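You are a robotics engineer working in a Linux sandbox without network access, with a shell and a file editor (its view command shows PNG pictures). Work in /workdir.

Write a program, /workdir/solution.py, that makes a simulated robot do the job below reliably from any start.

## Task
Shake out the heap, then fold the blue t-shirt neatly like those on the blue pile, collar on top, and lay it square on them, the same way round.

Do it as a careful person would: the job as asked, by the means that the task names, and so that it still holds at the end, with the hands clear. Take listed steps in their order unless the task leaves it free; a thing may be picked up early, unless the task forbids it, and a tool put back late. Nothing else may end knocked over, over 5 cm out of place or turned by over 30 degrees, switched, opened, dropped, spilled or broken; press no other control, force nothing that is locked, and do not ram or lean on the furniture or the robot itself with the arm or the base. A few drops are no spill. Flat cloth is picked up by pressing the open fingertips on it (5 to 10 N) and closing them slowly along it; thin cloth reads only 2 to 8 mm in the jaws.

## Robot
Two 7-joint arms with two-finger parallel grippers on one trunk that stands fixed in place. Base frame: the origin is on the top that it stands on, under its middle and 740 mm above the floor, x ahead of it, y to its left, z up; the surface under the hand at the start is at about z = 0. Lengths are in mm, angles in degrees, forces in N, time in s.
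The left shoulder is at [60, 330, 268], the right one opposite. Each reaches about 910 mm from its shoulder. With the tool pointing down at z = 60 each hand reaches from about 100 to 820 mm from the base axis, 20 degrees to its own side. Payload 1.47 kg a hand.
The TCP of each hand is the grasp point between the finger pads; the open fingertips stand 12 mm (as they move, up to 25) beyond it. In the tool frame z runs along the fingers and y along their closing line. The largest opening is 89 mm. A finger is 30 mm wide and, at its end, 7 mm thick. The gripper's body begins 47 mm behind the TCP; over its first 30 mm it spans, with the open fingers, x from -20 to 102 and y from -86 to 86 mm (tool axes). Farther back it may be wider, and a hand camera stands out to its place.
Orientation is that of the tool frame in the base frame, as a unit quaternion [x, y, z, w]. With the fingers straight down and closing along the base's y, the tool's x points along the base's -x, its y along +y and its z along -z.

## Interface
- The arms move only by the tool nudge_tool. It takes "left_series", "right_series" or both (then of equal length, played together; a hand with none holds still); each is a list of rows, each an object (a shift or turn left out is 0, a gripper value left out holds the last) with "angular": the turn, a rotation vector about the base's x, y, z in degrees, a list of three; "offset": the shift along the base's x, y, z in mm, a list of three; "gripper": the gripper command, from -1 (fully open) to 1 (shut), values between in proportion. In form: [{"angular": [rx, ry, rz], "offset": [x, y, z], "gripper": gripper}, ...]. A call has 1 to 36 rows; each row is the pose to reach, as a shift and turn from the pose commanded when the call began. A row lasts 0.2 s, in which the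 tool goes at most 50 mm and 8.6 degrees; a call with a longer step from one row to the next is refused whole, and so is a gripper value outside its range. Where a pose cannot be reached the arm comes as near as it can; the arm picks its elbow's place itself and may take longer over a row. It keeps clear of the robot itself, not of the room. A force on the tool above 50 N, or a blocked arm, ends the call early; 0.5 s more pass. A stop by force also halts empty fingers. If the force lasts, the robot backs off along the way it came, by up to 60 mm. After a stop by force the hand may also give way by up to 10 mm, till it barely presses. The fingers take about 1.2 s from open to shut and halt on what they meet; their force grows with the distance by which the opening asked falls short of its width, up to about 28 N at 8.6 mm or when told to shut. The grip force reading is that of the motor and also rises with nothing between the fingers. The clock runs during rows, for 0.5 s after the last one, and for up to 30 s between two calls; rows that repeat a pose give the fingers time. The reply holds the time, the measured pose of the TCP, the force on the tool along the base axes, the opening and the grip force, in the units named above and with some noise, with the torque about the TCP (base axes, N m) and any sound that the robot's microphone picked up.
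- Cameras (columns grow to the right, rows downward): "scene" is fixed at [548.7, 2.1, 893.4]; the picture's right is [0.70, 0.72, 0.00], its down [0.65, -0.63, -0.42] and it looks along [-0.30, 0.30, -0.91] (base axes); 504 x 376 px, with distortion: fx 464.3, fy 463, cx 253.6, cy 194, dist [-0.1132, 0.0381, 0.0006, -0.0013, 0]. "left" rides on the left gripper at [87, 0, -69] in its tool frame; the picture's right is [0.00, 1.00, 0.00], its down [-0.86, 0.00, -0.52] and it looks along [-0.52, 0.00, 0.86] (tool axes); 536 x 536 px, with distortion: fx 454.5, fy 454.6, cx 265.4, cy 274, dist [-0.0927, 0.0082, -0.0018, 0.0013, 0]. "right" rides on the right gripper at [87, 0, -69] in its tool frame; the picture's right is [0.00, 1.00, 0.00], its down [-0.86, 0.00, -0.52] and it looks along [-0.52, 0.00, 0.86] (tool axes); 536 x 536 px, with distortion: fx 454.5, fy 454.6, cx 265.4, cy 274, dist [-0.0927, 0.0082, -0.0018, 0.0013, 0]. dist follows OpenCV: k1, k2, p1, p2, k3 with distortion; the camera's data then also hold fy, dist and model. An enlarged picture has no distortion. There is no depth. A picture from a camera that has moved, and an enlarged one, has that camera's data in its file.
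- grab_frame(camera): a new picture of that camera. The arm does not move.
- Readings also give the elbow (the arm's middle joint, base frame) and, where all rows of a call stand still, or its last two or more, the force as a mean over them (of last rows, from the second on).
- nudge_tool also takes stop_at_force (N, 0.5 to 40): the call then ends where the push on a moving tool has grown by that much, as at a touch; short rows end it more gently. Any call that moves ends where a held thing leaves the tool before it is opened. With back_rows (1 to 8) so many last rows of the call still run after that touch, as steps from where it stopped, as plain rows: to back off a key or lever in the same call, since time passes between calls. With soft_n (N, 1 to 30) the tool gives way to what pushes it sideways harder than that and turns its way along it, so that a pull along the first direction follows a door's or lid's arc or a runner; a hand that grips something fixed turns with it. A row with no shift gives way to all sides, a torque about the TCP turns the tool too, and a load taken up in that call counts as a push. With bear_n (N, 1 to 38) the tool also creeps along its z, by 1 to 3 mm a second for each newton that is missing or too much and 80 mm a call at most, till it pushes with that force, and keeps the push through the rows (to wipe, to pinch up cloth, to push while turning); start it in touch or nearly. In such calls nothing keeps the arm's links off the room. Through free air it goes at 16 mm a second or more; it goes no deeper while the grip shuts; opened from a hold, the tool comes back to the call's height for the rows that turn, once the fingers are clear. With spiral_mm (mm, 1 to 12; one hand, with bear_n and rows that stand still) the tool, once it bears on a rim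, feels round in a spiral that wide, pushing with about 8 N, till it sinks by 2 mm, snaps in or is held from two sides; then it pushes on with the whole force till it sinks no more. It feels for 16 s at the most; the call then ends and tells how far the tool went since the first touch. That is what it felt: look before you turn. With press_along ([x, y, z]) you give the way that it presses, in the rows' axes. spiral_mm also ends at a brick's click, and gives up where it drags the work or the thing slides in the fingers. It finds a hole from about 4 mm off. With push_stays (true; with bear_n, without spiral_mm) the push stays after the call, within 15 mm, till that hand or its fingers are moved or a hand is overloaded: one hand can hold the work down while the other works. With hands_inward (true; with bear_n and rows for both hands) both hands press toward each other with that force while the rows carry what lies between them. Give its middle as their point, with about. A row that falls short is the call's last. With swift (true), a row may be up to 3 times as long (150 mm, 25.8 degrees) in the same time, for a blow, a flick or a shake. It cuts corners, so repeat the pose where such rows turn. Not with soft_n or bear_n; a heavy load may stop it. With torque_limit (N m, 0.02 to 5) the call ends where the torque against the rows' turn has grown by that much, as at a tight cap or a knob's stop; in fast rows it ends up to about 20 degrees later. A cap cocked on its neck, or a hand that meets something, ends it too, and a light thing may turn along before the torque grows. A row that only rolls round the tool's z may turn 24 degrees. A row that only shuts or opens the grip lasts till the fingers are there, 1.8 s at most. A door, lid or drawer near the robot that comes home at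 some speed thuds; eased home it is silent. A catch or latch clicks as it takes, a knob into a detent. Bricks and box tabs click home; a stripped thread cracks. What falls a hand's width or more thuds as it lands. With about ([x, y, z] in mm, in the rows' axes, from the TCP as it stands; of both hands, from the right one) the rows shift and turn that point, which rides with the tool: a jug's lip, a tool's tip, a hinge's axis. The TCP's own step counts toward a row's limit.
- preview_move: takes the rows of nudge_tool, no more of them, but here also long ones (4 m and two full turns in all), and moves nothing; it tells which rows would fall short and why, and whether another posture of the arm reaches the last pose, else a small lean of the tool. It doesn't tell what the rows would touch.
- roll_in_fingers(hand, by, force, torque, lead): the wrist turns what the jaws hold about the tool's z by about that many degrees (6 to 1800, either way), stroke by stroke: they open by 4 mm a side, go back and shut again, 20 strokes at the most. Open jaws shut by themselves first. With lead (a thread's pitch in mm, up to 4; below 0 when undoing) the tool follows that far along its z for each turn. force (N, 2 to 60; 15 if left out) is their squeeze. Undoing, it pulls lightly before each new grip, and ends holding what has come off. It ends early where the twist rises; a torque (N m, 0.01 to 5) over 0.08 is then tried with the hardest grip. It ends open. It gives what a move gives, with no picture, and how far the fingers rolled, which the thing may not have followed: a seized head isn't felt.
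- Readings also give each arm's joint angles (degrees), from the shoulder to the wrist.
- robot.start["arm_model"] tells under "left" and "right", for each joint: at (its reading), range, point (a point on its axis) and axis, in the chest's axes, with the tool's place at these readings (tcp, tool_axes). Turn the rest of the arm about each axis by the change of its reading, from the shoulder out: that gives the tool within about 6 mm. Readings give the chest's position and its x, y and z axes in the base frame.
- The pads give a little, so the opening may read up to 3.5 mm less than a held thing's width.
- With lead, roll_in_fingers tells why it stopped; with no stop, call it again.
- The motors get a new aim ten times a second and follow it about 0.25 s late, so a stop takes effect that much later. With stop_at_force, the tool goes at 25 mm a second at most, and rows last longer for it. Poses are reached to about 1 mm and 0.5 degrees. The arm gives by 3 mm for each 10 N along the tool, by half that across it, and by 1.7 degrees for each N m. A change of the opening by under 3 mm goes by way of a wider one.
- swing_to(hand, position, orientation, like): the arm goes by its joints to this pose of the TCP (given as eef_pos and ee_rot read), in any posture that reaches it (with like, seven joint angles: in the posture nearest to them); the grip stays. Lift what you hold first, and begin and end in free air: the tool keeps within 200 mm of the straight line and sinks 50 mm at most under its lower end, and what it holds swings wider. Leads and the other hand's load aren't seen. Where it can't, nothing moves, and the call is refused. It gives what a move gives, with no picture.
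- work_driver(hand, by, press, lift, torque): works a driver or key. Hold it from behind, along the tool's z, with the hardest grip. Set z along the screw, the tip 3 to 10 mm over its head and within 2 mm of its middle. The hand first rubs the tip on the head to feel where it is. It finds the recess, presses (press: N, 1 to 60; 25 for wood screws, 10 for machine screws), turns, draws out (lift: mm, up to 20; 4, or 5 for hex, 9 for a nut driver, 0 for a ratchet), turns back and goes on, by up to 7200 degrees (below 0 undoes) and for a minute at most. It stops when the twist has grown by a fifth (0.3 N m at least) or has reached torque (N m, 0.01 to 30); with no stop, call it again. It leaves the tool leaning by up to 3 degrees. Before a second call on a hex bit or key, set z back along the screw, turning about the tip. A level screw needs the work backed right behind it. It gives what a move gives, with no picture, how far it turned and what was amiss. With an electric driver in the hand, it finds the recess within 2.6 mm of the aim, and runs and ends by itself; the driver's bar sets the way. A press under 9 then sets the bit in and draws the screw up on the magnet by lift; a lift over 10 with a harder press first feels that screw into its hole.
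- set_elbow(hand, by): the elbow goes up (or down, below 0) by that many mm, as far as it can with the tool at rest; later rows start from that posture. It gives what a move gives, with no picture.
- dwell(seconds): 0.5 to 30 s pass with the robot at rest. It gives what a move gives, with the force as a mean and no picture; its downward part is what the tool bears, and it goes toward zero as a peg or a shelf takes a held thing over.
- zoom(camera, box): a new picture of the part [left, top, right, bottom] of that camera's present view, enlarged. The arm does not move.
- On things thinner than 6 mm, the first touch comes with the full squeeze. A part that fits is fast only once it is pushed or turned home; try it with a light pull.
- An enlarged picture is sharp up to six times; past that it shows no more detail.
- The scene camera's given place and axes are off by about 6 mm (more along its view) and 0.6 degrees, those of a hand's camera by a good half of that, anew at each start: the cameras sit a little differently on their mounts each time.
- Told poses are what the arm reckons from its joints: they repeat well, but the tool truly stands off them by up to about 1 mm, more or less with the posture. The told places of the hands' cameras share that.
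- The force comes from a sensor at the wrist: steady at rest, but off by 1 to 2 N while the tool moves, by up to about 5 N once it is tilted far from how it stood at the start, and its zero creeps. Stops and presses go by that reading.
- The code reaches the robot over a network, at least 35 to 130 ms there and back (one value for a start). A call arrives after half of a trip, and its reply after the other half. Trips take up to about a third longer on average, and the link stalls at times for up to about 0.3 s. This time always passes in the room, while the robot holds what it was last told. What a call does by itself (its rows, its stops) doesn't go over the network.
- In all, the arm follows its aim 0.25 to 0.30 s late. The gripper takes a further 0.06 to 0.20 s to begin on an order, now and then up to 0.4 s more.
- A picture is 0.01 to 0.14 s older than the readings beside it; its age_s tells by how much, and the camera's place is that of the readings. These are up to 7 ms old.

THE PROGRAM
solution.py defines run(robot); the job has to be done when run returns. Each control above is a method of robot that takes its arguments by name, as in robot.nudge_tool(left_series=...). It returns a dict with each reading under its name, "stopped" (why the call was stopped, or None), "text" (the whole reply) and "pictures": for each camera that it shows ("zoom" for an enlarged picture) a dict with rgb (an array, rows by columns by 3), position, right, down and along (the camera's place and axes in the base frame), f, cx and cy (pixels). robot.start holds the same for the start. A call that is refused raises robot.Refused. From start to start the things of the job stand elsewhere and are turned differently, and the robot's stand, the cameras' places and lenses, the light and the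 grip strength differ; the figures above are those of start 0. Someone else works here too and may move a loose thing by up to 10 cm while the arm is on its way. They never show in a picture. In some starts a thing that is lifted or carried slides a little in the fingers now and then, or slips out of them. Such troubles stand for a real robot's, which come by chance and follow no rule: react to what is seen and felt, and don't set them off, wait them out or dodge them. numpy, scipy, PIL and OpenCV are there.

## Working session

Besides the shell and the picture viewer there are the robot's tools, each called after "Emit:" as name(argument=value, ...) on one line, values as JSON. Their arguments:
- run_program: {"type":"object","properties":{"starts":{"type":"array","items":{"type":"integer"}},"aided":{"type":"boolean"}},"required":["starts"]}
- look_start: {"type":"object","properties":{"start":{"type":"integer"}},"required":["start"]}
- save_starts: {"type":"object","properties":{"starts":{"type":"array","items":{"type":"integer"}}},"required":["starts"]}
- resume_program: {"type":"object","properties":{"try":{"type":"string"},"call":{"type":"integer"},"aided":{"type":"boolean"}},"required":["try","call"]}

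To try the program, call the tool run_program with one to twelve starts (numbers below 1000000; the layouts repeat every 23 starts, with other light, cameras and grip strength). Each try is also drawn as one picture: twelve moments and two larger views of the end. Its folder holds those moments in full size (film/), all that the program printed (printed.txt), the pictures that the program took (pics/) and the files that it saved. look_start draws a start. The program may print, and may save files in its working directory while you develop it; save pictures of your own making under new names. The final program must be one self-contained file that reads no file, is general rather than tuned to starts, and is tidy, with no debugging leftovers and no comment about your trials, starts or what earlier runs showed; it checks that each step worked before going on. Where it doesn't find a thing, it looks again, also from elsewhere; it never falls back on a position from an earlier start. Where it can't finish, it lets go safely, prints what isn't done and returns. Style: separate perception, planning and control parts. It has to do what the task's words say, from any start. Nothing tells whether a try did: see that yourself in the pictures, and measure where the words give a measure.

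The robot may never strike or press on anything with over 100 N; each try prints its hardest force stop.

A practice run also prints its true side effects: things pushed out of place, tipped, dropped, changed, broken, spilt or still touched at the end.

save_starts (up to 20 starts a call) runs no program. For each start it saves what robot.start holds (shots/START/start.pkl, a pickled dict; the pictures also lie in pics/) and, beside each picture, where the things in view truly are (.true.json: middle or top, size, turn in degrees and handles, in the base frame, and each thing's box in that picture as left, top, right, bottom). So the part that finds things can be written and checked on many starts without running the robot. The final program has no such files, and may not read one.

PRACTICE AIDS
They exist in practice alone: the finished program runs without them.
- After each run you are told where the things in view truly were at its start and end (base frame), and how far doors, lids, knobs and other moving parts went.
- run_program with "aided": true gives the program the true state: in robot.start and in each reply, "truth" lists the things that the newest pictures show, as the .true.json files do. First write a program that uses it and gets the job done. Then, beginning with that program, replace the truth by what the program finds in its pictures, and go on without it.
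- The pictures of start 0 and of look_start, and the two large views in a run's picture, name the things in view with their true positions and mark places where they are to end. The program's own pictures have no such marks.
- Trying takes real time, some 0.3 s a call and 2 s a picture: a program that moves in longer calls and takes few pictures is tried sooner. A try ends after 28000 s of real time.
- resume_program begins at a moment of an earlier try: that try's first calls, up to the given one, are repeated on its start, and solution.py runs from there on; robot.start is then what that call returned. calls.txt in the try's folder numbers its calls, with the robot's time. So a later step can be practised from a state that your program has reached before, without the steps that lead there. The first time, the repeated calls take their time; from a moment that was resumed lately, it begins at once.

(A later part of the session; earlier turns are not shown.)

```bash
cd /workdir/dev; cat parts/a_head* parts/b_perception*
```

```text
"""Shake out a heaped t-shirt, fold it and lay it on the pile of folded ones.

Lengths are in mm and angles in degrees, in the robot's base frame. Places on the shirt are given as
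(s, t): s runs from the neck toward the hem and t across from the middle line.
"""
import itertools
from dataclasses import dataclass, field, replace

import cv2
import numpy as np
from scipy import ndimage, optimize
from scipy.spatial import cKDTree
from scipy.spatial.transform import Rotation

HANDS = ("left", "right")
OPEN = 89.0
CAMERA_IN_TOOL = np.array([87.0, 0.0, -69.0])
CAMERA_TILT = 31.1

# The t-shirt lying flat: half of its outline from the neck to the hem.
SHIRT_LENGTH = 445.0
SHIRT_HALF_WIDTH = 160.0
HALF_OUTLINE = np.array([(0, 50), (42, 131), (108, 244), (190, 195), (183, 160), (SHIRT_LENGTH, 160)])
OUTLINE = np.vstack([HALF_OUTLINE, HALF_OUTLINE[::-1] * [1, -1]])


class Setback(Exception):
    """A step did not work; the job goes on from a new look."""


# ---------------------------------------------------------------------------------------------------
# Geometry
# ---------------------------------------------------------------------------------------------------

def norm(v):
    return np.linalg.norm(v, axis=-1)


def unit(v):
    return np.asarray(v, float) / max(norm(v), 1e-9)


def heading(v):
    return float(np.degrees(np.arctan2(v[1], v[0])))


def direction(angle):
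    return np.stack([np.cos(np.radians(angle)), np.sin(np.radians(angle))], -1)


def wrap(angle):
    return (angle + 180.0) % 360.0 - 180.0


def other(hand):
    return HANDS[1 - HANDS.index(hand)]


def lifted(xy, z):
    xy = np.asarray(xy, float)
    return np.concatenate([xy, np.full(xy.shape[:-1] + (1,), float(z))], -1)


def densify(polygon, step):
    """Points along a closed polygon, at most step apart."""
    sides = zip(polygon, np.roll(polygon, -1, 0))
    return np.vstack([np.linspace(a, b, int(norm(b - a) / step) + 1, endpoint=False) for a, b in sides])


def surroundings(points, margin):
    """Points round the convex hull of the given ones, a margin away from it."""
    grown = (points[:, None] + margin * direction(np.arange(0, 360, 45))).reshape(-1, 2).astype(np.float32)
    return densify(cv2.approxPolyDP(cv2.convexHull(grown), 5, True)[:, 0].astype(float), 50)


@dataclass
class Frame:
    """Axes on the table: s along the angle, t to the left of it."""
    origin: np.ndarray
    angle: float

    @property
    def along(self):
        return direction(self.angle)

    @property
    def across(self):
        return direction(self.angle + 90.0)

    def at(self, s, t):
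        return self.origin + s * self.along + t * self.across

    def world(self, points):
        return self.origin + np.asarray(points, float) @ np.array([self.along, self.across])

    def local(self, points):
        return (np.asarray(points, float) - self.origin) @ np.array([self.along, self.across]).T


@dataclass
class Box:
    """A rectangle on the table: from the frame's origin along s, and to both sides of it."""
    frame: Frame
    length: float
    width: float
    height: float = 0.0

    @property
    def centre(self):
        return self.frame.at(self.length / 2, 0)

    def corners(self, margin=0.0):
        a, b, t = -margin, self.length + margin, self.width / 2 + margin
        return self.frame.world([(a, -t), (b, -t), (b, t), (a, t)])

    def distance(self, points):
        """How far the points lie outside (below zero: inside)."""
        over = np.abs(self.frame.local(points) - [self.length / 2, 0]) - [self.length / 2, self.width / 2]
        return norm(np.maximum(over, 0)) + np.minimum(over.max(-1), 0)


@dataclass
class Spheres:
    """A body roughly filled with spheres."""
    centres: np.ndarray
    radii: np.ndarray

    @staticmethod
    def join(parts):
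        return Spheres(np.vstack([p.centres for p in parts]), np.concatenate([p.radii for p in parts]))

    def gap_to(self, body):
        return float((norm(self.centres[:, None] - body.centres) - self.radii[:, None] - body.radii).min())

    def gap_to_sight(self, eye, points):
        """For each point, how far the line of sight to it passes the spheres."""
        rays, centres = points - eye, self.centres - eye
        length2 = (rays ** 2).sum(-1)[..., None]
        inner = rays @ centres.T
        share = np.clip(inner / length2, 0, 1)
        distance2 = (centres ** 2).sum(-1) - 2 * share * inner + share ** 2 * length2
        return (np.sqrt(np.maximum(distance2, 0)) - self.radii).min(-1)


@dataclass
class Pose:
    """A hand's pose: its TCP, its turn about the vertical, how far its fingers lean and how far they open."""
    position: np.ndarray
    yaw: float
    gap: float
    lean: np.ndarray = field(default_factory=lambda: np.zeros(2))

    @staticmethod
    def of(position, axes, gap, near_yaw):
        lean = np.degrees(np.arccos(np.clip(-axes[2, 2], -1, 1))) * unit(axes[:2, 2])
        return Pose(position, near_yaw + wrap(heading(-tilt(lean).T @ axes[:, 0]) - near_yaw), gap, lean)

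    @property
    def axes(self):
        return tilt(self.lean) @ turn_matrix([0, 0, np.radians(self.yaw)]) @ np.diag([-1.0, 1.0, -1.0])

    def moved(self, xy=(0, 0), z=0.0, **changes):
        return replace(self, position=self.position + [xy[0], xy[1], z], **changes)

    def toward(self, goal, share):
        pairs = zip((self.position, self.yaw, self.gap, self.lean), (goal.position, goal.yaw, goal.gap, goal.lean))
        return Pose(*(a + (b - a) * share for a, b in pairs))

    def turn_to(self, goal):
        return float(np.hypot(goal.yaw - self.yaw, norm(goal.lean - self.lean)))


def turn_matrix(vector):
    return cv2.Rodrigues(np.array(vector, float))[0]


def turn_vector(matrix):
    return cv2.Rodrigues(matrix)[0].ravel()


def tilt(lean):
    return turn_matrix(np.radians([lean[1], -lean[0], 0.0]))


def fingertips(xy, z, closing, gap=0.0, lean=(0.0, 0.0)):
    """The pose with the fingertips at a place, closing along a heading. They reach farther as they shut."""
    pose = Pose(lifted(xy, z), closing - 90.0, gap, np.array(lean, float))
    beyond_tcp = np.sqrt(55.0 ** 2 - (gap / 2 - 9.0) ** 2) - 30.0
    return replace(pose, position=pose.position - beyond_tcp * pose.axes[:, 2])


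# ---------------------------------------------------------------------------------------------------
# Perception
# ---------------------------------------------------------------------------------------------------

@dataclass
class Shot:
    """A picture, whether a hand's camera took it, and the robot's links that may stand in it."""
    picture: dict
    on_hand: bool
    links: Spheres = None

    def project(self, points):
        """Pixels of points in space, and whether each is in view (open fingers hide two corners)."""
        camera = self.picture
        rays = np.asarray(points, float) - camera["position"]
        depth = np.maximum(rays @ camera["along"], 1e-3)
        x, y = rays @ camera["right"] / depth, rays @ camera["down"] / depth
        r2 = np.minimum(x * x + y * y, 1.5)
        k1, k2, p1, p2, k3 = camera.get("dist", np.zeros(5))
        gain = 1 + r2 * (k1 + r2 * (k2 + r2 * k3))
        u = camera["cx"] + camera["f"] * (x * gain + 2 * p1 * x * y + p2 * (r2 + 2 * x * x))
        v = camera["cy"] + camera.get("fy", camera["f"]) * (y * gain + 2 * p2 * x * y + p1 * (r2 + 2 * y * y))
        rows, columns = camera["rgb"].shape[:2]
        seen = (r2 < 1.5) & (u > 1) & (u < columns - 2) & (v > 1) & (v < rows - 2)
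        if self.on_hand:
            seen &= (np.abs(x) < np.maximum(0.33, 0.46 - 0.33 * y)) | (y < 0.15)
        return u, v, seen


def wood_colour(picture):
    """The table's colour in this picture: the median of its warm, but not orange, pixels."""
    pixels = cv2.resize(picture["rgb"], None, fx=0.25, fy=0.25, interpolation=cv2.INTER_AREA).reshape(-1, 3) + 1.0
    warmth = np.log(pixels[:, 0] / pixels[:, 2])
    usable = (warmth < 1.0) & (pixels[:, 0] > 60)
    warm = usable & (warmth > np.percentile(warmth[usable], 85) - 0.12) if usable.any() else ~usable
    return np.median(pixels[warm], 0)


class TopView:
    """A picture redrawn as seen from straight above on a level plane, and sorted by colour."""

    def __init__(self, shot, centre, half, height=0.0, cell=2.0):
        self.shot, self.cell, self.height = shot, cell, height
        picture = shot.picture
        self.corner = np.asarray(centre, float) - half
        self.camera = np.asarray(picture["position"], float)
        steps = np.arange(0.0, 2 * half, cell)
        self.xy = self.corner + np.stack(np.meshgrid(steps, steps), -1)
        u, v, self.seen = shot.project(lifted(self.xy, height))
        if shot.links is not None:
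            gaps = shot.links.gap_to_sight(self.camera, lifted(self.xy[2::4, 2::4], height))
            self.seen &= cv2.resize(gaps, self.seen.shape) > 0
        source = cv2.GaussianBlur(picture["rgb"].astype(np.float32), (0, 0), 0.4 * cell) + 1.0
        self.rgb = cv2.remap(source, u.astype(np.float32), v.astype(np.float32), cv2.INTER_LINEAR,
                             borderMode=cv2.BORDER_REPLICATE)
        red, green, blue = np.moveaxis(self.rgb / wood_colour(picture), -1, 0)
        self.warmth = np.log(red / blue)
        self.brightness = red
        self.blue = self.seen & (self.warmth < -0.65) & (green > 1.35 * red) & (blue > 0.25)
        self.orange = self.seen & (self.warmth > 0.3) & (red > 1.12 * green) & (red > 0.6)
        self.wood = self.seen & (np.abs(self.warmth) < 0.25) & (np.abs(np.log(red / green)) < 0.12)

    def cells(self, points):
        return (np.asarray(points, float) - self.corner) / self.cell

    def sample(self, image, points):
        x, y = np.moveaxis(self.cells(points), -1, 0)
        return ndimage.map_coordinates(image.astype(np.float32), [y, x], order=1, mode="nearest")

    def disk(self, radius):
        size = 2 * max(1, round(radius / self.cell)) + 1
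        return cv2.getStructuringElement(cv2.MORPH_ELLIPSE, (size, size))

    def patches(self, allowed):
        """The pieces of blue cloth, print included, the largest first."""
        mask = cv2.morphologyEx((self.blue & allowed).astype(np.uint8), cv2.MORPH_OPEN, self.disk(2))
        orange = (self.orange & allowed).astype(np.uint8)
        mask = cv2.morphologyEx(mask | orange, cv2.MORPH_CLOSE, self.disk(4))
        mask |= cv2.morphologyEx(mask, cv2.MORPH_CLOSE, self.disk(24)) & cv2.dilate(orange, self.disk(24))
        labels, count = ndimage.label(ndimage.binary_fill_holes(mask))
        found = [labels == i + 1 for i in range(count)]
        found = [Patch(self, m) for m in found if (m & self.blue).sum() * self.cell ** 2 > 2500]
        return sorted(found, key=lambda patch: -patch.area)


class Patch:
    """One connected piece of cloth in a top view."""

    def __init__(self, view, mask):
        self.view, self.mask = view, mask
        self.points = view.xy[mask]
        self.area = len(self.points) * view.cell ** 2
        self.centre = self.points.mean(0)
        contours = cv2.findContours(mask.astype(np.uint8), cv2.RETR_EXTERNAL, cv2.CHAIN_APPROX_NONE)[0]
        self.outline = max(contours, key=len)[:, 0] * view.cell + view.corner
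        inside = ndimage.distance_transform_edt(np.pad(mask, 1))[1:-1, 1:-1]
        self.depth = np.where(mask, inside - 0.5, 0.5 - ndimage.distance_transform_edt(~mask)) * view.cell
        self.whole = bool(np.all(view.seen[(self.depth > -6) & (self.depth <= 0)])
                          and not (mask[[0, -1]].any() or mask[:, [0, -1]].any()))
        pale = cv2.blur((mask & ~view.blue & (self.depth > 5) & (view.brightness > 0.6)).astype(np.float32), (3, 3)) > 0.4
        disc = cv2.morphologyEx(ndimage.binary_fill_holes(pale).astype(np.uint8), cv2.MORPH_OPEN, view.disk(20))
        self.emblem = view.xy[disc > 0]
        self.lettering = view.xy[pale & (cv2.dilate(disc, view.disk(8)) == 0)]

    def depth_at(self, points):
        """How far the points lie inside the cloth (below zero: outside)."""
        return self.view.sample(self.depth, points)

    def shows_print(self):
        return (len(self.emblem) + len(self.lettering)) * self.view.cell ** 2 > 300

    def extreme(self, way, band=6.0):
        """The middle of the part of the outline that lies farthest along a direction."""
        reach = self.outline @ way
        return self.outline[reach > reach.max() - band].mean(0)

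    def corners(self, tolerance=7.0):
        """The outline's convex corners."""
        polygon = cv2.approxPolyDP(self.outline.astype(np.float32), tolerance, True)[:, 0].astype(float)
        ring = 20.0 * direction(np.arange(0, 360, 15))
        return [p for p in polygon if (self.depth_at(p + ring) > 0).mean() < 0.42]


@dataclass
class Table:
    """The table top as half planes (outward normal, offset); walls are the edges with no drop behind."""
    edges: list
    walls: list

    def inside(self, points):
        return np.min([offset - points @ normal for normal, offset in self.edges], 0)

    def wall_distance(self, points):
        return np.min([offset - points @ normal for normal, offset in self.walls]
                      + [np.full(points.shape[:-1], 1e4)], 0)


def find_table(shots):
    """Fit a rectangle to what looks like wood, and tell walls (bright) from drops to the floor (dark)."""
    views = [TopView(shot, (250, 0), 1000, cell=8.0) for shot in shots]
    scores = [np.where(v.seen & ~v.blue & (v.brightness > 0.22), np.clip((v.warmth + 0.15) / 0.05, -1, 1), np.nan)
              for v in views]
    judged = np.isfinite(scores)
    wood = np.where(judged, scores, -1).max(0)
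    share = np.nansum(scores, 0) / np.maximum(judged.sum(0), 1)
    known = judged.any(0)
    points, score = views[0].xy[known], (0.6 * wood + 0.4 * share)[known]

    def best_rectangle(angle):
        bins = np.arange(-1500, 1500, 6.0)
        frame = Frame(np.zeros(2), angle)
        counts = np.histogram2d(*frame.local(points).T, bins=(bins, bins), weights=score)[0]
        middle = int(np.searchsorted(bins, 0))
        spans = [slice(middle - 40, middle + 40)] * 2
        for axis in (0, 1) * 3:
            profile = counts[:, spans[1]].sum(1) if axis == 0 else counts[spans[0]].sum(0)
            total = np.r_[0, np.cumsum(profile + 1e-3)]
            end = int(np.argmax(total - np.minimum.accumulate(total)))
            spans[axis] = slice(int(np.argmin(total[:end + 1])), end)
        edges = [(direction(angle + turn), offset) for turn, offset in (
            (0, bins[spans[0].stop]), (180, -bins[spans[0].start]),
            (90, bins[spans[1].stop]), (270, -bins[spans[1].start]))]
        return counts[spans[0], spans[1]].sum(), angle, edges

    rough = max(map(best_rectangle, np.arange(0, 90, 3.0)), key=lambda fit: fit[0])[1]
    edges = max(map(best_rectangle, rough + np.arange(-2, 2.1, 0.5)), key=lambda fit: fit[0])[2]
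    walls = []
    for i, (normal, offset) in enumerate(edges):
        beyond = views[0].xy @ normal - offset
        strip = (beyond > 15) & (beyond < 90) & (Table(edges[:i] + edges[i + 1:], []).inside(views[0].xy) > 0)
        shades = np.concatenate([v.brightness[strip & v.seen] for v in views])
        if len(shades) > 300 and np.median(shades) > 0.76:
            walls.append((normal, offset))
    return Table(edges, walls)


class Ground:
    """What the pictures so far tell of the table top: where it is clear, and where other things lie."""

    def __init__(self):
        self.view, self.clear, self.coloured, self.odd = None, False, False, 0

    def add(self, shot):
        view = self.view = TopView(shot, (250, 0), 800, cell=8.0)
        clear = view.wood | (cv2.dilate(view.blue.astype(np.uint8), view.disk(48)) > 0)
        grey = np.abs(view.warmth + 0.45) < 0.3
        self.clear = self.clear | clear
        self.coloured = self.coloured | (view.seen & ~clear & ~grey & (view.brightness > 0.3))
        self.odd = self.odd + (view.seen & ~clear)

    def things(self, table):
        taken = (self.coloured | (self.odd > 1)) & ~self.clear & (table.inside(self.view.xy) > 25)
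        return self.view.xy[cv2.morphologyEx(taken.astype(np.uint8), cv2.MORPH_OPEN, self.view.disk(16)) > 0]

    def share_unseen(self, points):
        return float((self.view.sample(self.clear | (self.odd > 0), points) < 0.5).mean())


def fit_box(patch, angle, spread=12.0):
    """The rectangle along the patch's straight edges, with its s axis near the given angle."""
    def edges_at(turn):
        local = Frame(patch.centre, turn).local(patch.outline)
        size = np.ptp(local, axis=0)
        middle = (local.max(0) + local.min(0)) / 2
        found, scatter = [], 0.0
        for axis, sign in itertools.product((0, 1), (-1, 1)):
            on_edge = ((np.abs(local[:, 1 - axis] - middle[1 - axis]) < 0.36 * size[1 - axis])
                       & (sign * (local[:, axis] - middle[axis]) > 0))
            values = sign * local[on_edge, axis] if on_edge.any() else size[axis:axis + 1] / 2
            neckline = axis == 0 and sign < 0
            found.append(sign * (np.percentile(values, 90 if neckline else 50) + patch.view.cell / 2))
            scatter += 0.0 if neckline else np.abs(values - np.median(values)).mean()
        return scatter, turn, found

    _, turn, (top, bottom, right, left) = min(map(edges_at, angle + np.arange(-spread, spread + 0.1, 0.5)),
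                                              key=lambda fit: fit[0])
    return Box(Frame(Frame(patch.centre, turn).at(top, (left + right) / 2), turn), bottom - top, left - right)


def folded_shirt(patch):
    """The box of a folded shirt that lies print up, s from the collar on; None if the patch is no such thing."""
    if min(len(patch.emblem), len(patch.lettering)) * patch.view.cell ** 2 < 500:
        return None
    box = fit_box(patch, heading(patch.lettering.mean(0) - patch.emblem.mean(0)))
    filled = 0.85 < patch.area / (box.length * box.width) < 1.12
    return replace(box, height=patch.view.height) if filled and 1.0 < box.length / box.width < 1.5 else None


def print_frame(patch, near):
    """A frame at the emblem that lies nearest to a frame's origin, heading for its lettering; or None."""
    if len(patch.emblem) == 0:
        return None
    middle = patch.emblem[np.argmin(norm(patch.emblem - near.origin))]
    for _ in range(4):
        middle = patch.emblem[norm(patch.emblem - middle) < 55].mean(0)
    s, t = Frame(middle, near.angle).local(patch.lettering).T
    letters = patch.lettering[(s > 20) & (s < 100) & (np.abs(t) < 85)]
    return Frame(middle, heading(letters.mean(0) - middle)) if len(letters) * patch.view.cell ** 2 > 300 else None


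def emblem_height(first, second):
    """The emblem's height from two views of it: where the two lines of sight come nearest."""
    rows, values = [], []
    for patch in (first, second):
        ray = unit(lifted(patch.emblem.mean(0), patch.view.height) - patch.view.camera)
        rows.append(np.eye(3) - np.outer(ray, ray))
        values.append(rows[-1] @ patch.view.camera)
    return float(np.linalg.lstsq(np.vstack(rows), np.concatenate(values), rcond=None)[0][2])


def find_hem(patch):
    """A frame at the middle of the hem with s pointing out of the shirt, and the hem's width; or None."""
    across, side = np.linspace(-0.9, 0.9, 15), np.linspace(-150, -15, 10)
    marks = np.vstack([patch.emblem, patch.lettering])
    best, lowest = None, 17.0
    for a, b in itertools.permutations(patch.corners(), 2):
        frame, width = Frame((a + b) / 2, heading(a - b) - 90), norm(a - b)
        if not 0.82 < width / (2 * SHIRT_HALF_WIDTH) < 1.1 or patch.depth_at(frame.at(-80, 0)[None])[0] < 40:
            continue
        bulge = patch.depth_at(frame.world(np.c_[0 * across, across * width / 2]))
        misfits = [np.abs(bulge - np.clip(bulge[7], -22, 22) * (1 - across ** 2)).mean()]
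        for sign in (1, -1):
            misfits.append(min(np.abs(patch.depth_at(frame.world(np.c_[side, sign * width / 2 + slant * side]))).mean()
                               for slant in np.linspace(-0.15, 0.15, 5)))
        mirrored = frame.world(frame.local(patch.points[::7]) * [1, -1])
        cost = np.mean(misfits) + 40 * (patch.depth_at(mirrored) < -10).mean()
        if patch.shows_print():
            s, t = frame.local(marks.mean(0))
            cost += 0.1 * abs(t) + 0.1 * max(0.0, s + 170)
        if cost < lowest:
            best, lowest = (frame, width), cost
    return best


def differs(patch, view, xy):
    """Whether a new view shows the cloth round a place otherwise than the patch has it."""
    depth = patch.depth_at(view.xy)
    changed = (norm(view.xy - xy) < 60) & ((view.blue & (depth < -16)) | (view.wood & (depth > 16)))
    return changed.sum() * view.cell ** 2 > 500


def fit_shirt(patch, guess, open_sides=(1, -1)):
    """Fit the shirt's neck, and the shoulders and seams of its open sides; gives its frame and the misfit."""
    neck = np.vstack([np.linspace((4, 10), (0, 50), 4), np.linspace((4, 58), (12, 73), 2)])
    flank = np.vstack([np.linspace((20, 89), (42, 131), 4),
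                       np.linspace((220, SHIRT_HALF_WIDTH), (390, SHIRT_HALF_WIDTH), 10)])
    model = np.vstack([neck, neck * [1, -1]] + [flank * [1, side] for side in open_sides])
    fit = optimize.least_squares(lambda x: patch.depth_at(Frame(x[:2] - 1000, x[2] - 1000).world(model)),
                                 np.r_[guess.origin, guess.angle] + 1000, loss="soft_l1", f_scale=4.0,
                                 x_scale=[1, 1, 0.3], diff_step=3e-4)
    return Frame(fit.x[:2] - 1000, fit.x[2] - 1000), float(np.abs(fit.fun).mean())


def sleeve_share(patch, frame, side):
    """How much of a sleeve lies out beside the body."""
    flat = sum(cv2.pointPolygonTest(OUTLINE.astype(np.float32), (s, t), False) > 0
               for s in range(2, 260, 4) for t in range(172, 260, 4))
    s, t = (frame.local(patch.points) * [1, side]).T
    return ((t > 170) & (s < 260)).sum() * patch.view.cell ** 2 / (16 * flat)


def edge_along(patch, start, way, span=14.0):
    """How far the cloth reaches from a point along a heading, over a finger's width."""
    ahead, aside = Frame(start, way).local(patch.outline).T
    near = (np.abs(aside) < span) & (ahead > 0)
    return float(np.percentile(ahead[near], 70)) if near.any() else 0.0
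```

```bash
cd /workdir/dev; cat parts/c_arms* parts/d_cloth*
```

```text
# ---------------------------------------------------------------------------------------------------
# Planning: the arms
# ---------------------------------------------------------------------------------------------------

HOVER = 165.0
MAST = Spheres(np.array([(-10.0, 0.0, z) for z in range(30, 750, 45)]), np.array([55.0] * 2 + [22.0] * 14))


@dataclass
class Stance:
    """An arm at given joint angles."""
    joints: np.ndarray
    tcp: np.ndarray
    axes: np.ndarray
    points: np.ndarray
    joint_axes: np.ndarray

    def links(self):
        shoulder, elbow, wrist = self.points[[0, 3, 4]]
        centres = np.vstack([np.outer([0.3, 0.65], shoulder * [0, 0, 1]) + shoulder * [1, 1, 0],
                             np.linspace(shoulder, elbow, 4), np.linspace(elbow, wrist, 5)[1:]])
        return Spheres(centres, np.array([70.0] * 5 + [80.0] + [65.0] * 4))

    def hand(self, gap):
        knuckle = 10.0 + 0.4 * gap
        shape = np.array([(0, 0, -240, 55), (0, 0, -170, 52), (0, 0, -100, 52), (0, knuckle, -55, 40),
                          (0, -knuckle, -55, 40), (80, 0, -75, 24), (0, 0, 0, 22)], float)
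        return Spheres(self.tcp + shape[:, :3] @ self.axes.T, shape[:, 3])

    def body(self, gap=OPEN):
        return Spheres.join([self.links(), self.hand(gap)])


class Arm:
    """The kinematics of one arm, from the model that the robot gives."""

    def __init__(self, start, hand):
        model, chest = start["arm_model"][hand], np.array(start["chest position"])
        self.model_joints, self.limits = np.array(model["at"]), np.array(model["range"])
        self.points, self.tcp = np.array(model["point"]) + chest, np.array(model["tcp"]) + chest
        self.joint_axes = np.array([unit(axis) for axis in model["axis"]])
        self.axes = Rotation.from_matrix(np.array(model["tool_axes"]).T).as_matrix()
        self.shoulder = self.points[0]
        self.upper_arm, self.forearm = norm(np.diff(self.points[[0, 3, 4]], axis=0))
        wrist = (self.points[4] - self.tcp) @ self.axes
        self.wrist_aside, self.wrist_behind = norm(wrist[:2]), -wrist[2]

    def stance(self, joints):
        turn, shift, points, axes = np.eye(3), np.zeros(3), [], []
        for point, axis, angle in zip(self.points, self.joint_axes, np.radians(joints - self.model_joints)):
            points.append(turn @ point + shift)
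            axes.append(turn @ axis)
            turn = turn @ turn_matrix(axis * angle)
            shift = points[-1] - turn @ point
        return Stance(joints, turn @ self.tcp + shift, turn @ self.axes, np.array(points), np.array(axes))

    def approach(self, stance, pose, free=np.ones(7), rounds=6):
        """Move to a pose by the least joint motion, as the robot does; gives the stance and the miss."""
        goal = pose.axes
        for left in range(rounds, -1, -1):
            error = np.r_[(pose.position - stance.tcp) / 1000, turn_vector(goal @ stance.axes.T)]
            miss = 1000 * norm(error[:3]) + 300 * norm(error[3:])
            if miss < 1.0 or left == 0:
                return stance, miss
            jacobian = np.vstack([np.cross(stance.joint_axes, stance.tcp - stance.points).T / 1000,
                                  stance.joint_axes.T]) * free
            change = np.degrees(jacobian.T @ np.linalg.solve(jacobian @ jacobian.T + 1e-4 * np.eye(6), error))
            stance = self.stance(stance.joints + change * min(1.0, 25.0 / max(np.abs(change).max(), 1e-9)))

    def posture(self, pose, twist=0.0):
        """The elbow-up stance for a pose, the upper arm twisted as given; None if out of reach."""
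        aim = heading(pose.position - self.wrist_behind * pose.axes[:, 2] - self.shoulder)
        model_aim = heading(self.joint_axes[1]) - 90.0
        base = wrap(self.model_joints[0] + np.sign(self.joint_axes[0, 2]) * (aim - model_aim))
        guess = self.stance(np.array([base, 0, twist, 120, 0, 60, 0.0]))
        roll = np.degrees(Rotation.from_matrix(pose.axes @ guess.axes.T).as_rotvec() @ guess.joint_axes[6])
        guess = self.stance(guess.joints + roll * np.eye(7)[6])
        stance, miss = self.approach(guess, pose, 1 - np.eye(7)[2], rounds=14)
        return self.stance(np.r_[stance.joints[:6], wrap(stance.joints[6])]) if miss < 2 else None


@dataclass
class Step:
    """Poses to pass through together, one for each grip, and the mm that a row may cover on the way."""
    poses: tuple
    pace: float = 45.0
    swift: bool = False
    least_rows: int = 1


@dataclass
class Plan:
    """Who carries out a list of steps: for each grip the hand, its half turn and its first stance."""
    hands: tuple
    turns: tuple
    stances: tuple
    swept: Spheres
    margin: float

    def assign(self, steps):
        """The steps with their poses keyed by hand."""
        return [replace(step, poses={hand: replace(pose, yaw=pose.yaw + turn)
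                                     for hand, turn, pose in zip(self.hands, self.turns, step.poses)})
                for step in steps]


class ArmPlanner:
    """Rehearses motions on the arm models. A margin is the mm to spare at the tightest spot."""

    AMPLE = 30.0

    def __init__(self, start):
        self.arms = {hand: Arm(start, hand) for hand in HANDS}
        self.cameras = {hand: start["pictures"][hand] for hand in HANDS}
        self.table = Table([], [])

    def margin(self, hand, stance, gap=OPEN):
        """The room from joint limits, full stretch, walls, the mast and the arm's own base."""
        arm, tool = self.arms[hand], stance.hand(gap)
        elbow, wrist = stance.points[[3, 4]]
        spare_angle = np.minimum(stance.joints - arm.limits[:, 0], arm.limits[:, 1] - stance.joints).min()
        column = Spheres(stance.links().centres[:3], np.full(3, 70.0))
        return min(4 * (spare_angle - 4), arm.upper_arm + arm.forearm - 6 - norm(wrist - arm.shoulder),
                   (self.table.wall_distance(np.array([elbow[:2], wrist[:2]])) - [145, 125]).min(),
                   (self.table.wall_distance(tool.centres[:, :2]) - tool.radii).min() - 15,
                   stance.body(gap).gap_to(MAST) - 15, tool.gap_to(column) - 25)

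    def rehearse(self, hand, poses):
        """The best way for one arm to follow the poses: its stances and their margin."""
        arm, best = self.arms[hand], (None, -np.inf)
        for twist in (0, -15, 15, -30, 30):
            stance, stances, margin = arm.posture(poses[0], twist), [], np.inf
            if stance is None:
                break
            for pose in poses:
                stance, miss = arm.approach(stance, pose)
                stances.append(stance)
                margin = min(margin, self.margin(hand, stance, pose.gap), np.inf if miss < 3 else -miss)
                if margin < max(best[1], -60):
                    break
            else:
                best = (stances, margin) if margin > best[1] + 3 else best
            if best[1] > self.AMPLE:
                break
        return best

    def plan(self, steps, stances, choices=None):
        """Find hands and half turns for the steps' grips. The plan's margin is below zero if none will do."""
        count = len(steps[0].poses)
        rows = [steps[0].poses]
        for before, after in zip(steps, steps[1:]):
            pairs = list(zip(before.poses, after.poses))
            n = max(int(max(norm(b.position - a.position) / 110, a.turn_to(b) / 25)) + 1 for a, b in pairs)
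            rows += [[a.toward(b, (i + 1) / n) for a, b in pairs] for i in range(n)]
        best, best_score = Plan((), (), (), None, -np.inf), -np.inf
        for hands in choices or itertools.permutations(HANDS, count):
            options = []
            for i, hand in enumerate(hands):
                tried = [(turn, *self.rehearse(hand, [replace(row[i], yaw=row[i].yaw + turn) for row in rows]))
                         for turn in (0, 180)]
                options.append([(turn, path, margin, [s.body(row[i].gap) for s, row in zip(path, rows)])
                                for turn, path, margin in tried if path])
            for combination in itertools.product(*options):
                turns, paths, margins, bodies = zip(*combination)
                margin = min(margins)
                if count == 2:
                    margin = min(margin, min(a.gap_to(b) for a, b in zip(*bodies)) - 15)
                travel = sum(np.abs(path[0].joints - stances[hand].joints).max() for hand, path in zip(hands, paths))
                score = min(margin, self.AMPLE) - 0.02 * travel
                if score > best_score:
                    swept = Spheres.join([body for part in bodies for body in part])
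                    best, best_score = Plan(hands, turns, tuple(path[0] for path in paths), swept, margin), score
        return best

    def swing_margin(self, hand, start, goal, obstacle):
        """The margin of a straight move in joint angles; what its two ends lack is not held against it."""
        shares = np.linspace(0, 1, 3 + int(np.abs(goal.joints - start.joints).max() / 15))
        path = [self.arms[hand].stance(start.joints + (goal.joints - start.joints) * k) for k in shares]
        margins = np.array([(self.margin(hand, s), s.body(60.0).gap_to(obstacle) - 10, s.tcp[2] - HOVER + 45)
                            for s in path])
        return float((margins - np.minimum(0, np.minimum(margins[0], margins[-1]) - 5)).min())

    def resting_places(self, hand, stance):
        """Stances with the hand drawn in, all round the shoulder, the nearest first."""
        arm, places = self.arms[hand], []
        for angle, reach in itertools.product(range(-120, 121, 20), (290, 400)):
            place = arm.posture(Pose(lifted(arm.shoulder[:2] + reach * direction(angle), 240), angle - 180, OPEN))
            if place is not None:
                places.append(arm.stance(np.r_[place.joints[:6], stance.joints[6]]))
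        places = [p for p in places if self.margin(hand, p) > 10 and (not self.table.edges or self.table.inside(p.tcp[:2]) > -150)]
        return sorted(places, key=lambda p: np.abs(p.joints - stance.joints).max())

    def out_of_the_way(self, hand, stance, room):
        """A stance for an idle hand, where room(body) is ample or else greatest."""
        if room(stance.body()) > self.AMPLE:
            return stance
        return max(self.resting_places(hand, stance) + [stance], key=lambda p: min(room(p.body()), self.AMPLE))

    def route(self, stances, goals):
        """Swings (hand, stance) that bring both arms to their goals in turn, by way of a rest if need be."""
        def margin_of(swings):
            now, least = dict(stances), np.inf
            for hand, goal in swings:
                least = min(least, self.swing_margin(hand, now[hand], goal, now[other(hand)].body(60.0)),
                            goal.body(34.0).gap_to(now[other(hand)].body(34.0)))
                now[hand] = goal
            return least

        def candidates():
            for order in (HANDS, HANDS[::-1]):
                yield [(hand, goals[hand]) for hand in order if goals[hand] is not stances[hand]]
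            rests = [[(hand, p) for p in self.resting_places(hand, stances[hand])[:12]] for hand in HANDS]
            for hand, rest in itertools.chain(*zip(*rests)):
                yield [(hand, rest), (other(hand), goals[other(hand)]), (hand, goals[hand])]

        best, best_margin = None, -15.0
        for swings in candidates():
            margin = margin_of(swings)
            if margin > 0:
                return swings
            if margin > best_margin:
                best, best_margin = swings, margin
        if best is None:
            raise Setback("the arms have no free way to the next step")
        return best

    def camera_pose(self, xy, height, yaw):
        """The pose that has the hand's camera look straight down from a place."""
        pose = Pose(lifted(xy, height), yaw, OPEN, CAMERA_TILT * direction(yaw + 180))
        return replace(pose, position=pose.position - pose.axes @ CAMERA_IN_TOOL)

    def share_in_view(self, hand, pose, points):
        axes, tip = pose.axes, np.radians(CAMERA_TILT)
        camera = dict(self.cameras[hand], position=pose.position + axes @ CAMERA_IN_TOOL, right=axes[:, 1],
                      down=axes @ [-np.cos(tip), 0, -np.sin(tip)], along=axes @ [-np.sin(tip), 0, np.cos(tip)])
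        return Shot(camera, True).project(points)[2].mean()

    def beside(self, hand, stances, pose):
        """A pose beside the given one, for a second view of the same place."""
        def room(goal):
            stance, miss = self.arms[hand].approach(stances[hand], goal, rounds=10)
            return min(self.AMPLE, self.margin(hand, stance), stance.body().gap_to(stances[other(hand)].body()) - 20) - miss

        return max((pose.moved(115 * direction(pose.yaw + turn)) for turn in (120, -120, 150, -150, 180)), key=room)

    def viewpoint(self, region, stances, hands=HANDS, lowest=480.0):
        """A hand, and stances for both arms, that show a region of the table from above."""
        middle, points = (region.min(0) + region.max(0)) / 2, lifted(region, 0)
        shifts = [np.zeros(2)] + [r * direction(a) for r in (60, 130, 220) for a in range(0, 360, 45)]
        options = []
        for hand, shift, height, skew in itertools.product(hands, shifts, (lowest, 580.0, 660.0), range(-90, 91, 30)):
            outward = middle + shift - self.arms[hand].shoulder[:2]
            if 150 < norm(outward) < 700:
                cost = norm(shift) + 0.2 * height + 0.15 * abs(skew) + 0.05 * norm(outward)
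                options.append((cost, hand, (middle + shift, height, heading(outward) - 180 + skew)))
        best, best_cost = None, np.inf
        for cost, hand, place in sorted(options, key=lambda option: option[0]):
            if cost > best_cost:
                break
            pose = self.camera_pose(*place)
            cost += 6000 * (1 - self.share_in_view(hand, pose, points))
            stance = self.arms[hand].posture(pose) if cost < best_cost else None
            if stance is not None and self.margin(hand, stance) > 15:
                best, best_cost = (hand, stance, lifted(*place[:2])), cost
        if best is None:
            raise Setback("no camera can be brought over the place")
        hand, stance, eye = best
        idle = self.out_of_the_way(other(hand), stances[other(hand)], lambda body: min(
            body.gap_to(stance.body()), body.gap_to_sight(eye, points).min() + 15))
        return hand, {hand: stance, other(hand): idle}


# ---------------------------------------------------------------------------------------------------
# Planning: the cloth
# ---------------------------------------------------------------------------------------------------

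PINCH_GAP = 34.0
PINCH_HEIGHT = 6.0
HEM_GRIP = 142.0
SLEEVE_GRIP = 250.0
FOLD_GRIP = 14.0

# Paths of the hands as (s, z) in the frame where the shirt is to lie.
HANG, HANG_SHAKEN = (230, 425), (90, 395)
LAY = [(90, 345), (400, 35), (420, 10)]
RAISE = (230, 475)
FLING = [(270, 465), (-10, 465), (-10, 465), (120, 355), (410, 45), (435, 10)]


@dataclass
class Workplace:
    """Where the shirt is to lie, and on which side of it (+1 or -1 in t) the left hand works."""
    frame: Frame
    left_side: int
    margin: float
    outline: np.ndarray


class Room:
    """A quick planar model of where cloth may lie and of where a hand can work."""

    def __init__(self, planner, pile, things):
        self.arms, self.table, self.pile = planner.arms, planner.table, pile
        self.things = cKDTree(np.vstack([things, [(1e4, 1e4)]]))
        self.posts = [arm.shoulder[:2] for arm in self.arms.values()] + [MAST.centres[0, :2]]
        self.pile_hand = min(HANDS, key=lambda hand: norm(pile.centre - self.arms[hand].shoulder[:2]))

    def margin(self, points):
        return np.min([self.table.inside(points) - 10, self.pile.distance(points) - 10,
                       self.things.query(points, distance_upper_bound=150)[0] - 30]
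                      + [norm(points - post) - 75 for post in self.posts], 0)

    def reach(self, hand, xy, z):
        arm = self.arms[hand]
        base = arm.shoulder[:2]
        radius = norm(xy - base)
        outward = (xy - base) / radius[:, None]
        out, up = radius - arm.wrist_aside, z + 25 + arm.wrist_behind - arm.shoulder[2]
        span = np.hypot(out, up)
        bend = np.arccos(np.clip((arm.upper_arm ** 2 + span ** 2 - arm.forearm ** 2) / (2 * arm.upper_arm * span), -1, 1))
        elbow = base + outward * (arm.upper_arm * np.cos(np.arctan2(up, out) + bend))[:, None]
        return np.min([arm.upper_arm + arm.forearm - 10 - span, radius - 215,
                       self.table.wall_distance(xy) - 85, self.table.wall_distance(base + outward * out[:, None]) - 125,
                       self.table.wall_distance(elbow) - 120, self.beside(hand, xy, MAST.centres[0, :2]) - 85,
                       norm(xy - MAST.centres[0, :2]) - 125,
                       norm(xy - self.arms[other(hand)].shoulder[:2]) - 170], 0)

    def beside(self, hand, xy, points):
        """How far points lie from the line between a shoulder and its hand."""
        base = self.arms[hand].shoulder[:2]
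        share = np.clip(((points - base) * (xy - base)).sum(-1) / norm(xy - base) ** 2, 0, 1)
        return norm(base + share[:, None] * (xy - base) - points)


class WorkplaceFinder:
    """Rates all places and headings on the table."""

    def __init__(self, room):
        self.arms, self.room = room.arms, room
        middles = np.stack(np.meshgrid(np.arange(100, 700, 20.0), np.arange(-500, 500, 20.0)), -1).reshape(-1, 2)
        middles = middles[room.table.inside(middles) > 200]
        self.angles = np.repeat(np.arange(0, 360, 7.5), len(middles))
        self.origins = np.tile(middles, (48, 1)) - SHIRT_LENGTH / 2 * direction(self.angles)

    def at(self, s, t):
        return self.origins + s * direction(self.angles) + t * direction(self.angles + 90)

    def both(self, left, right, z):
        """The margin with the two hands at (s, t) places, their arms not crossed."""
        left, right = self.at(*left), self.at(*right)
        apart = np.minimum(self.room.beside("left", left, right), self.room.beside("right", right, left))
        (lx, ly), (rx, ry) = (left - self.arms["right"].shoulder[:2]).T, (right - self.arms["right"].shoulder[:2]).T
        (ax, ay), (bx, by) = (left - self.arms["left"].shoulder[:2]).T, (right - self.arms["left"].shoulder[:2]).T
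        crossed = (rx * ly - ry * lx < 0) & (bx * ay - by * ax < 0)
        return np.min([self.room.reach("left", left, z), self.room.reach("right", right, z), np.where(crossed, -200, apart - 100)], 0)

    def either(self, moves):
        """The margin of two-handed moves (first place, second place, z), whichever hand takes which."""
        return np.maximum(np.min([self.both(a, b, z) for a, b, z in moves], 0),
                          np.min([self.both(b, a, z) for a, b, z in moves], 0))

    def free(self, outline):
        points = [self.at(s, t) for share in (1, 0.4) for s, t in densify(outline * [1.0, share], 60 / share)]
        return self.room.margin(np.array(points)).min(0)

    def best(self, outline, margins, half_span, path):
        """The best place with the left hand on either side, the better first; a far worse one is left out."""
        places, room = [], self.free(outline)
        for side in (1, -1):
            rated = np.array([room] + margins + [self.both((s, side * half_span), (s, -side * half_span), z) for s, z in path])
            i = np.argmin(np.exp(-np.clip(rated, -300, 300) / 15).sum(0))
            frame = Frame(self.origins[i], self.angles[i])
            places.append(Workplace(frame, side, float(rated[:, i].min()), frame.world(outline)))
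        places.sort(key=lambda place: -place.margin)
        return [place for place in places if place.margin > min(-10.0, places[0].margin - 10)]

    def for_shaking(self):
        outline = np.array([(120, -170), (430, -260), (430, 260), (120, 170)])
        return self.best(outline, [], SLEEVE_GRIP, [HANG, HANG_SHAKEN] + LAY)

    def for_folding(self):
        margins = [self.room.reach(self.room.pile_hand, self.at(225, 0), 0),
                   self.either([((s, 72), (s, -72), 10) for s in (425, 40)])]
        margins += [self.either([((120, side * 225), (415, side * 150), 0), ((120, -side * 50), (415, 0), 10)])
                    for side in (1, -1)]
        return self.best(OUTLINE, margins, HEM_GRIP, [RAISE] + FLING)


@dataclass
class Grip:
    """Where to pinch: the place, the heading from the edge into the cloth, the opening and the tips' height."""
    xy: np.ndarray
    inward: float
    gap: float = PINCH_GAP
    z: float = PINCH_HEIGHT
    lean: tuple = (0.0, 0.0)

    def pose(self, xy=None, z=None, turn=0.0, gap=0.0):
        return fingertips(self.xy if xy is None else xy, self.z if z is None else z, self.inward + turn, gap, self.lean)


def approach_steps(grips):
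    return [Step(tuple(g.pose(z=HOVER - 20, gap=g.gap) for g in grips)), Step(tuple(g.pose(gap=g.gap) for g in grips))]


def release_steps(last, gap, wipe=(0.0, 0.0)):
    """Open, stroke the edge flat along wipe, and rise."""
    wipe = np.asarray(wipe, float)
    steps = [Step(tuple(p.moved(gap=gap) for p in last.poses), least_rows=3)]
    if wipe.any():
        steps.append(Step(tuple(p.moved(wipe, 15, gap=gap) for p in last.poses)))
    return steps + [Step(tuple(p.moved(1.5 * wipe, max(90, HOVER - p.position[2]), gap=gap) for p in last.poses))]


class Carry:
    """Poses of two grips, the left hand's first, that hold the shirt between them across a workplace."""

    def __init__(self, grips, place):
        self.grips, self.place = grips, place
        line = grips[0].xy - grips[1].xy
        self.middle, self.half = grips[0].xy - line / 2, norm(line) / 2
        self.line = 90 + wrap(heading(line) - 90)
        self.turn = 90 + wrap(place.frame.angle + 90 * place.left_side - 90) - self.line

    def step(self, middle, z, share=1.0, **options):
        arm = self.half * direction(self.line + share * self.turn)
        return Step(tuple(g.pose(middle + sign * arm, z, share * self.turn) for g, sign in zip(self.grips, (1, -1))),
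                    **options)

    def through(self, path, **options):
        return [self.step(self.place.frame.at(s, 0), z, **options) for s, z in path]

    def shake(self):
        return self.through([HANG_SHAKEN, HANG_SHAKEN, HANG, HANG] * 3, pace=149.0, swift=True)


@dataclass
class Fold:
    """Two pinched edges carried inward by their travels, on arcs about the crease, and drawn apart to stay taut."""
    grips: list
    travels: list
    landing: float
    tension: float = 0.0

    @property
    def wipe(self):
        return 18.0 * direction(self.grips[0].inward)

    def steps(self, deeper=(0.0, 0.0)):
        """The steps, for pinches that were set so much deeper into the cloth than planned."""
        steps, apart = [], self.tension * unit(self.grips[0].xy - self.grips[1].xy)
        for angle in (30, 60, 90, 120, 150, 170, 180):
            poses = []
            for grip, travel, depth, sign in zip(self.grips, self.travels, deeper, (1, -1)):
                ahead = depth + 14 + (travel - 2 * depth - 14) * (1 - np.cos(np.radians(angle))) / 2
                rise = (travel - 6) / 2 * np.sin(np.radians(angle)) * (0.85 if travel > 200 else 1.0)
                xy = grip.xy + ahead * direction(grip.inward) + sign * apart * min(1.0, angle / 60)
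                poses.append(grip.pose(xy, rise + self.landing * angle / 180))
            steps.append(Step(tuple(poses), least_rows=2))
        return steps


def side_fold(patch, frame, side, width):
    """Fold a side in by its cuff and its hem corner, so that the strip gets a width and tapers to the hem."""
    inward = frame.angle - 90 * side
    deep = frame.local(patch.view.xy[patch.depth > 11]) * [1, side]
    upper = deep[deep[:, 0] < 230]
    cuff = upper[upper[:, 1] > upper[:, 1].max() - 8].mean(0)
    s = edge_along(patch, frame.at(300, side * 130), frame.angle) + 300 - 25
    corner = (s, edge_along(patch, frame.at(s, 0), inward + 180) - 10)
    rumpled = np.interp(cuff[1], (170, 225), (24, 0))
    return Fold([Grip(frame.at(s, side * t), inward) for s, t in (cuff, corner)],
                [2 * cuff[1] + rumpled - width - 26, corner[1] + SHIRT_HALF_WIDTH - width - 23], 12.0)


def half_folds(patch, strip):
    """Ways to fold a strip by its shoulders over its hem; the hands lean apart more and more to get room."""
    frame, sides = strip.frame, (1, -1)
    for lean in (11, 17):
        t = min(72.0, strip.width / 2 - 13)
        starts = [100 - edge_along(patch, frame.at(100, side * t), frame.angle + 180, 6) + 12 for side in sides]
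        grips = [Grip(frame.at(s, side * t), frame.angle, 40.0, 8.0, -side * lean * frame.across)
                 for s, side in zip(starts, sides)]
        yield Fold(grips, [strip.length - 2 * s for s in starts], 24.0, tension=6.0)


class Tow:
    """Draws a folded shirt by its fold over the table and up onto the pile, from the collar's end.

    It is never let hang, for its sides would spring open. Like a trailer it turns about a point behind the hand.
    """

    TRAIL = 150.0
    HEIGHT = 55.0

    def __init__(self, bundle, pile):
        self.bundle, self.pile, frame = bundle, pile, bundle.frame
        xy = frame.at(bundle.length - FOLD_GRIP, 0)
        self.at_pile = pile.distance(xy) < 40
        self.grip = Grip(xy, frame.angle + 180, 44.0, 9.0 + self.at_pile * (pile.height + 8))

    def track(self, run_up, lead_out, lead_in):
        """The turning point's frames on a Bezier curve from where it lies to a place before the pile."""
        start, goal = self.grip.xy - self.TRAIL * self.bundle.frame.along, self.pile.frame.at(-run_up, 0)
        knots = np.array([start, start + lead_out * self.bundle.frame.along, goal - lead_in * self.pile.frame.along, goal])
        k = np.linspace(0, 1, 200)[:, None]
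        points = np.hstack([(1 - k) ** 3, 3 * k * (1 - k) ** 2, 3 * k * k * (1 - k), k ** 3]) @ knots
        headings = [self.bundle.frame.angle, *map(heading, np.diff(points, axis=0)[1:]), self.pile.frame.angle]
        angles = np.degrees(np.unwrap(np.radians(headings)))
        progress = np.r_[0, np.cumsum(norm(np.diff(points, axis=0)) / 50 + np.abs(np.diff(angles)) / 15)]
        picks = np.linspace(0, progress[-1], int(progress[-1]) + 2)
        return [Frame(np.array([x, y]), angle)
                for x, y, angle in zip(*(np.interp(picks, progress, values) for values in (*points.T, angles)))]

    def tracks(self, room):
        """Tracks, first those with clear ground, easy reach, little turning and a straight run at the pile."""
        if self.at_pile:
            return [[]]
        body = Box(Frame(np.array([self.TRAIL + FOLD_GRIP - self.bundle.length, 0]), 0), self.bundle.length - 40, self.bundle.width)
        outline, rated = densify(body.corners(), 60), []
        for run_up, *leads in itertools.product((70, 100, 140, 180, 220, 280), *[(15, 60, 110, 160, 220, 320)] * 2):
            frames = self.track(run_up, *leads)
            turns = np.abs(np.diff([frame.angle for frame in frames]))
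            twisting = np.maximum(0, turns - 0.6 * norm(np.diff([frame.origin for frame in frames], axis=0))).sum()
            ground = room.margin(np.vstack([frame.world(outline) for frame in frames[1:-3] or frames])).min()
            reach = room.reach(room.pile_hand, np.array([frame.at(self.TRAIL, 0) for frame in frames]), self.HEIGHT).min()
            rated.append((twisting + 0.3 * turns.sum() + 0.6 * max(0, 180 - run_up) - 4 * min(0.0, ground + 10) - 6 * min(0.0, reach - 10), frames))
        return [frames for _, frames in sorted(rated, key=lambda option: option[0])[:8]]

    def steps_onto_pile(self, track):
        """The steps along a track and over the pile; the last one sets the fold down."""
        start, pile = self.bundle.frame.angle, self.pile
        path = [(frame.at(self.TRAIL, 0), frame.angle - start) for frame in track]
        turn = path[-1][1] if path else wrap(pile.frame.angle - start)
        now = pile.frame.local(path[-1][0] if path else self.grip.xy)[0]
        end = (pile.length + self.bundle.length) / 2 - FOLD_GRIP
        path += [(pile.frame.at(s, 0), turn) for s in (-30, 70) if s > now + 15]
        heights = [np.interp(pile.distance(xy), (-70, 30, 130), (pile.height + 80, pile.height + 60, self.HEIGHT)) for xy, _ in path]
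        return [Step((self.grip.pose(xy, z, yaw),), 28.0) for (xy, yaw), z in zip(path, heights)] + [
            Step((self.grip.pose(pile.frame.at(max(now, end - 25), 0), pile.height + 45, turn),), 25.0),
            Step((self.grip.pose(pile.frame.at(end, 0), pile.height + 20, turn),), 15.0)]

    def steps_along(self, track):
        """The steps along a track that ends on the table."""
        start, last = self.bundle.frame.angle, track[-1]
        return [Step((self.grip.pose(frame.at(self.TRAIL + ahead, 0), z, frame.angle - start),), 28.0)
                for frame, ahead, z in [(frame, 0, self.HEIGHT) for frame in track] + [(last, 15, 14.0)]]


def smoothing_poses(frame, s, z, gaps):
    """The fingertips on a shirt's middle line, opening across it."""
    return [Step((fingertips(frame.at(s, 0), z, frame.angle + 90, gap),)) for gap in gaps]
```

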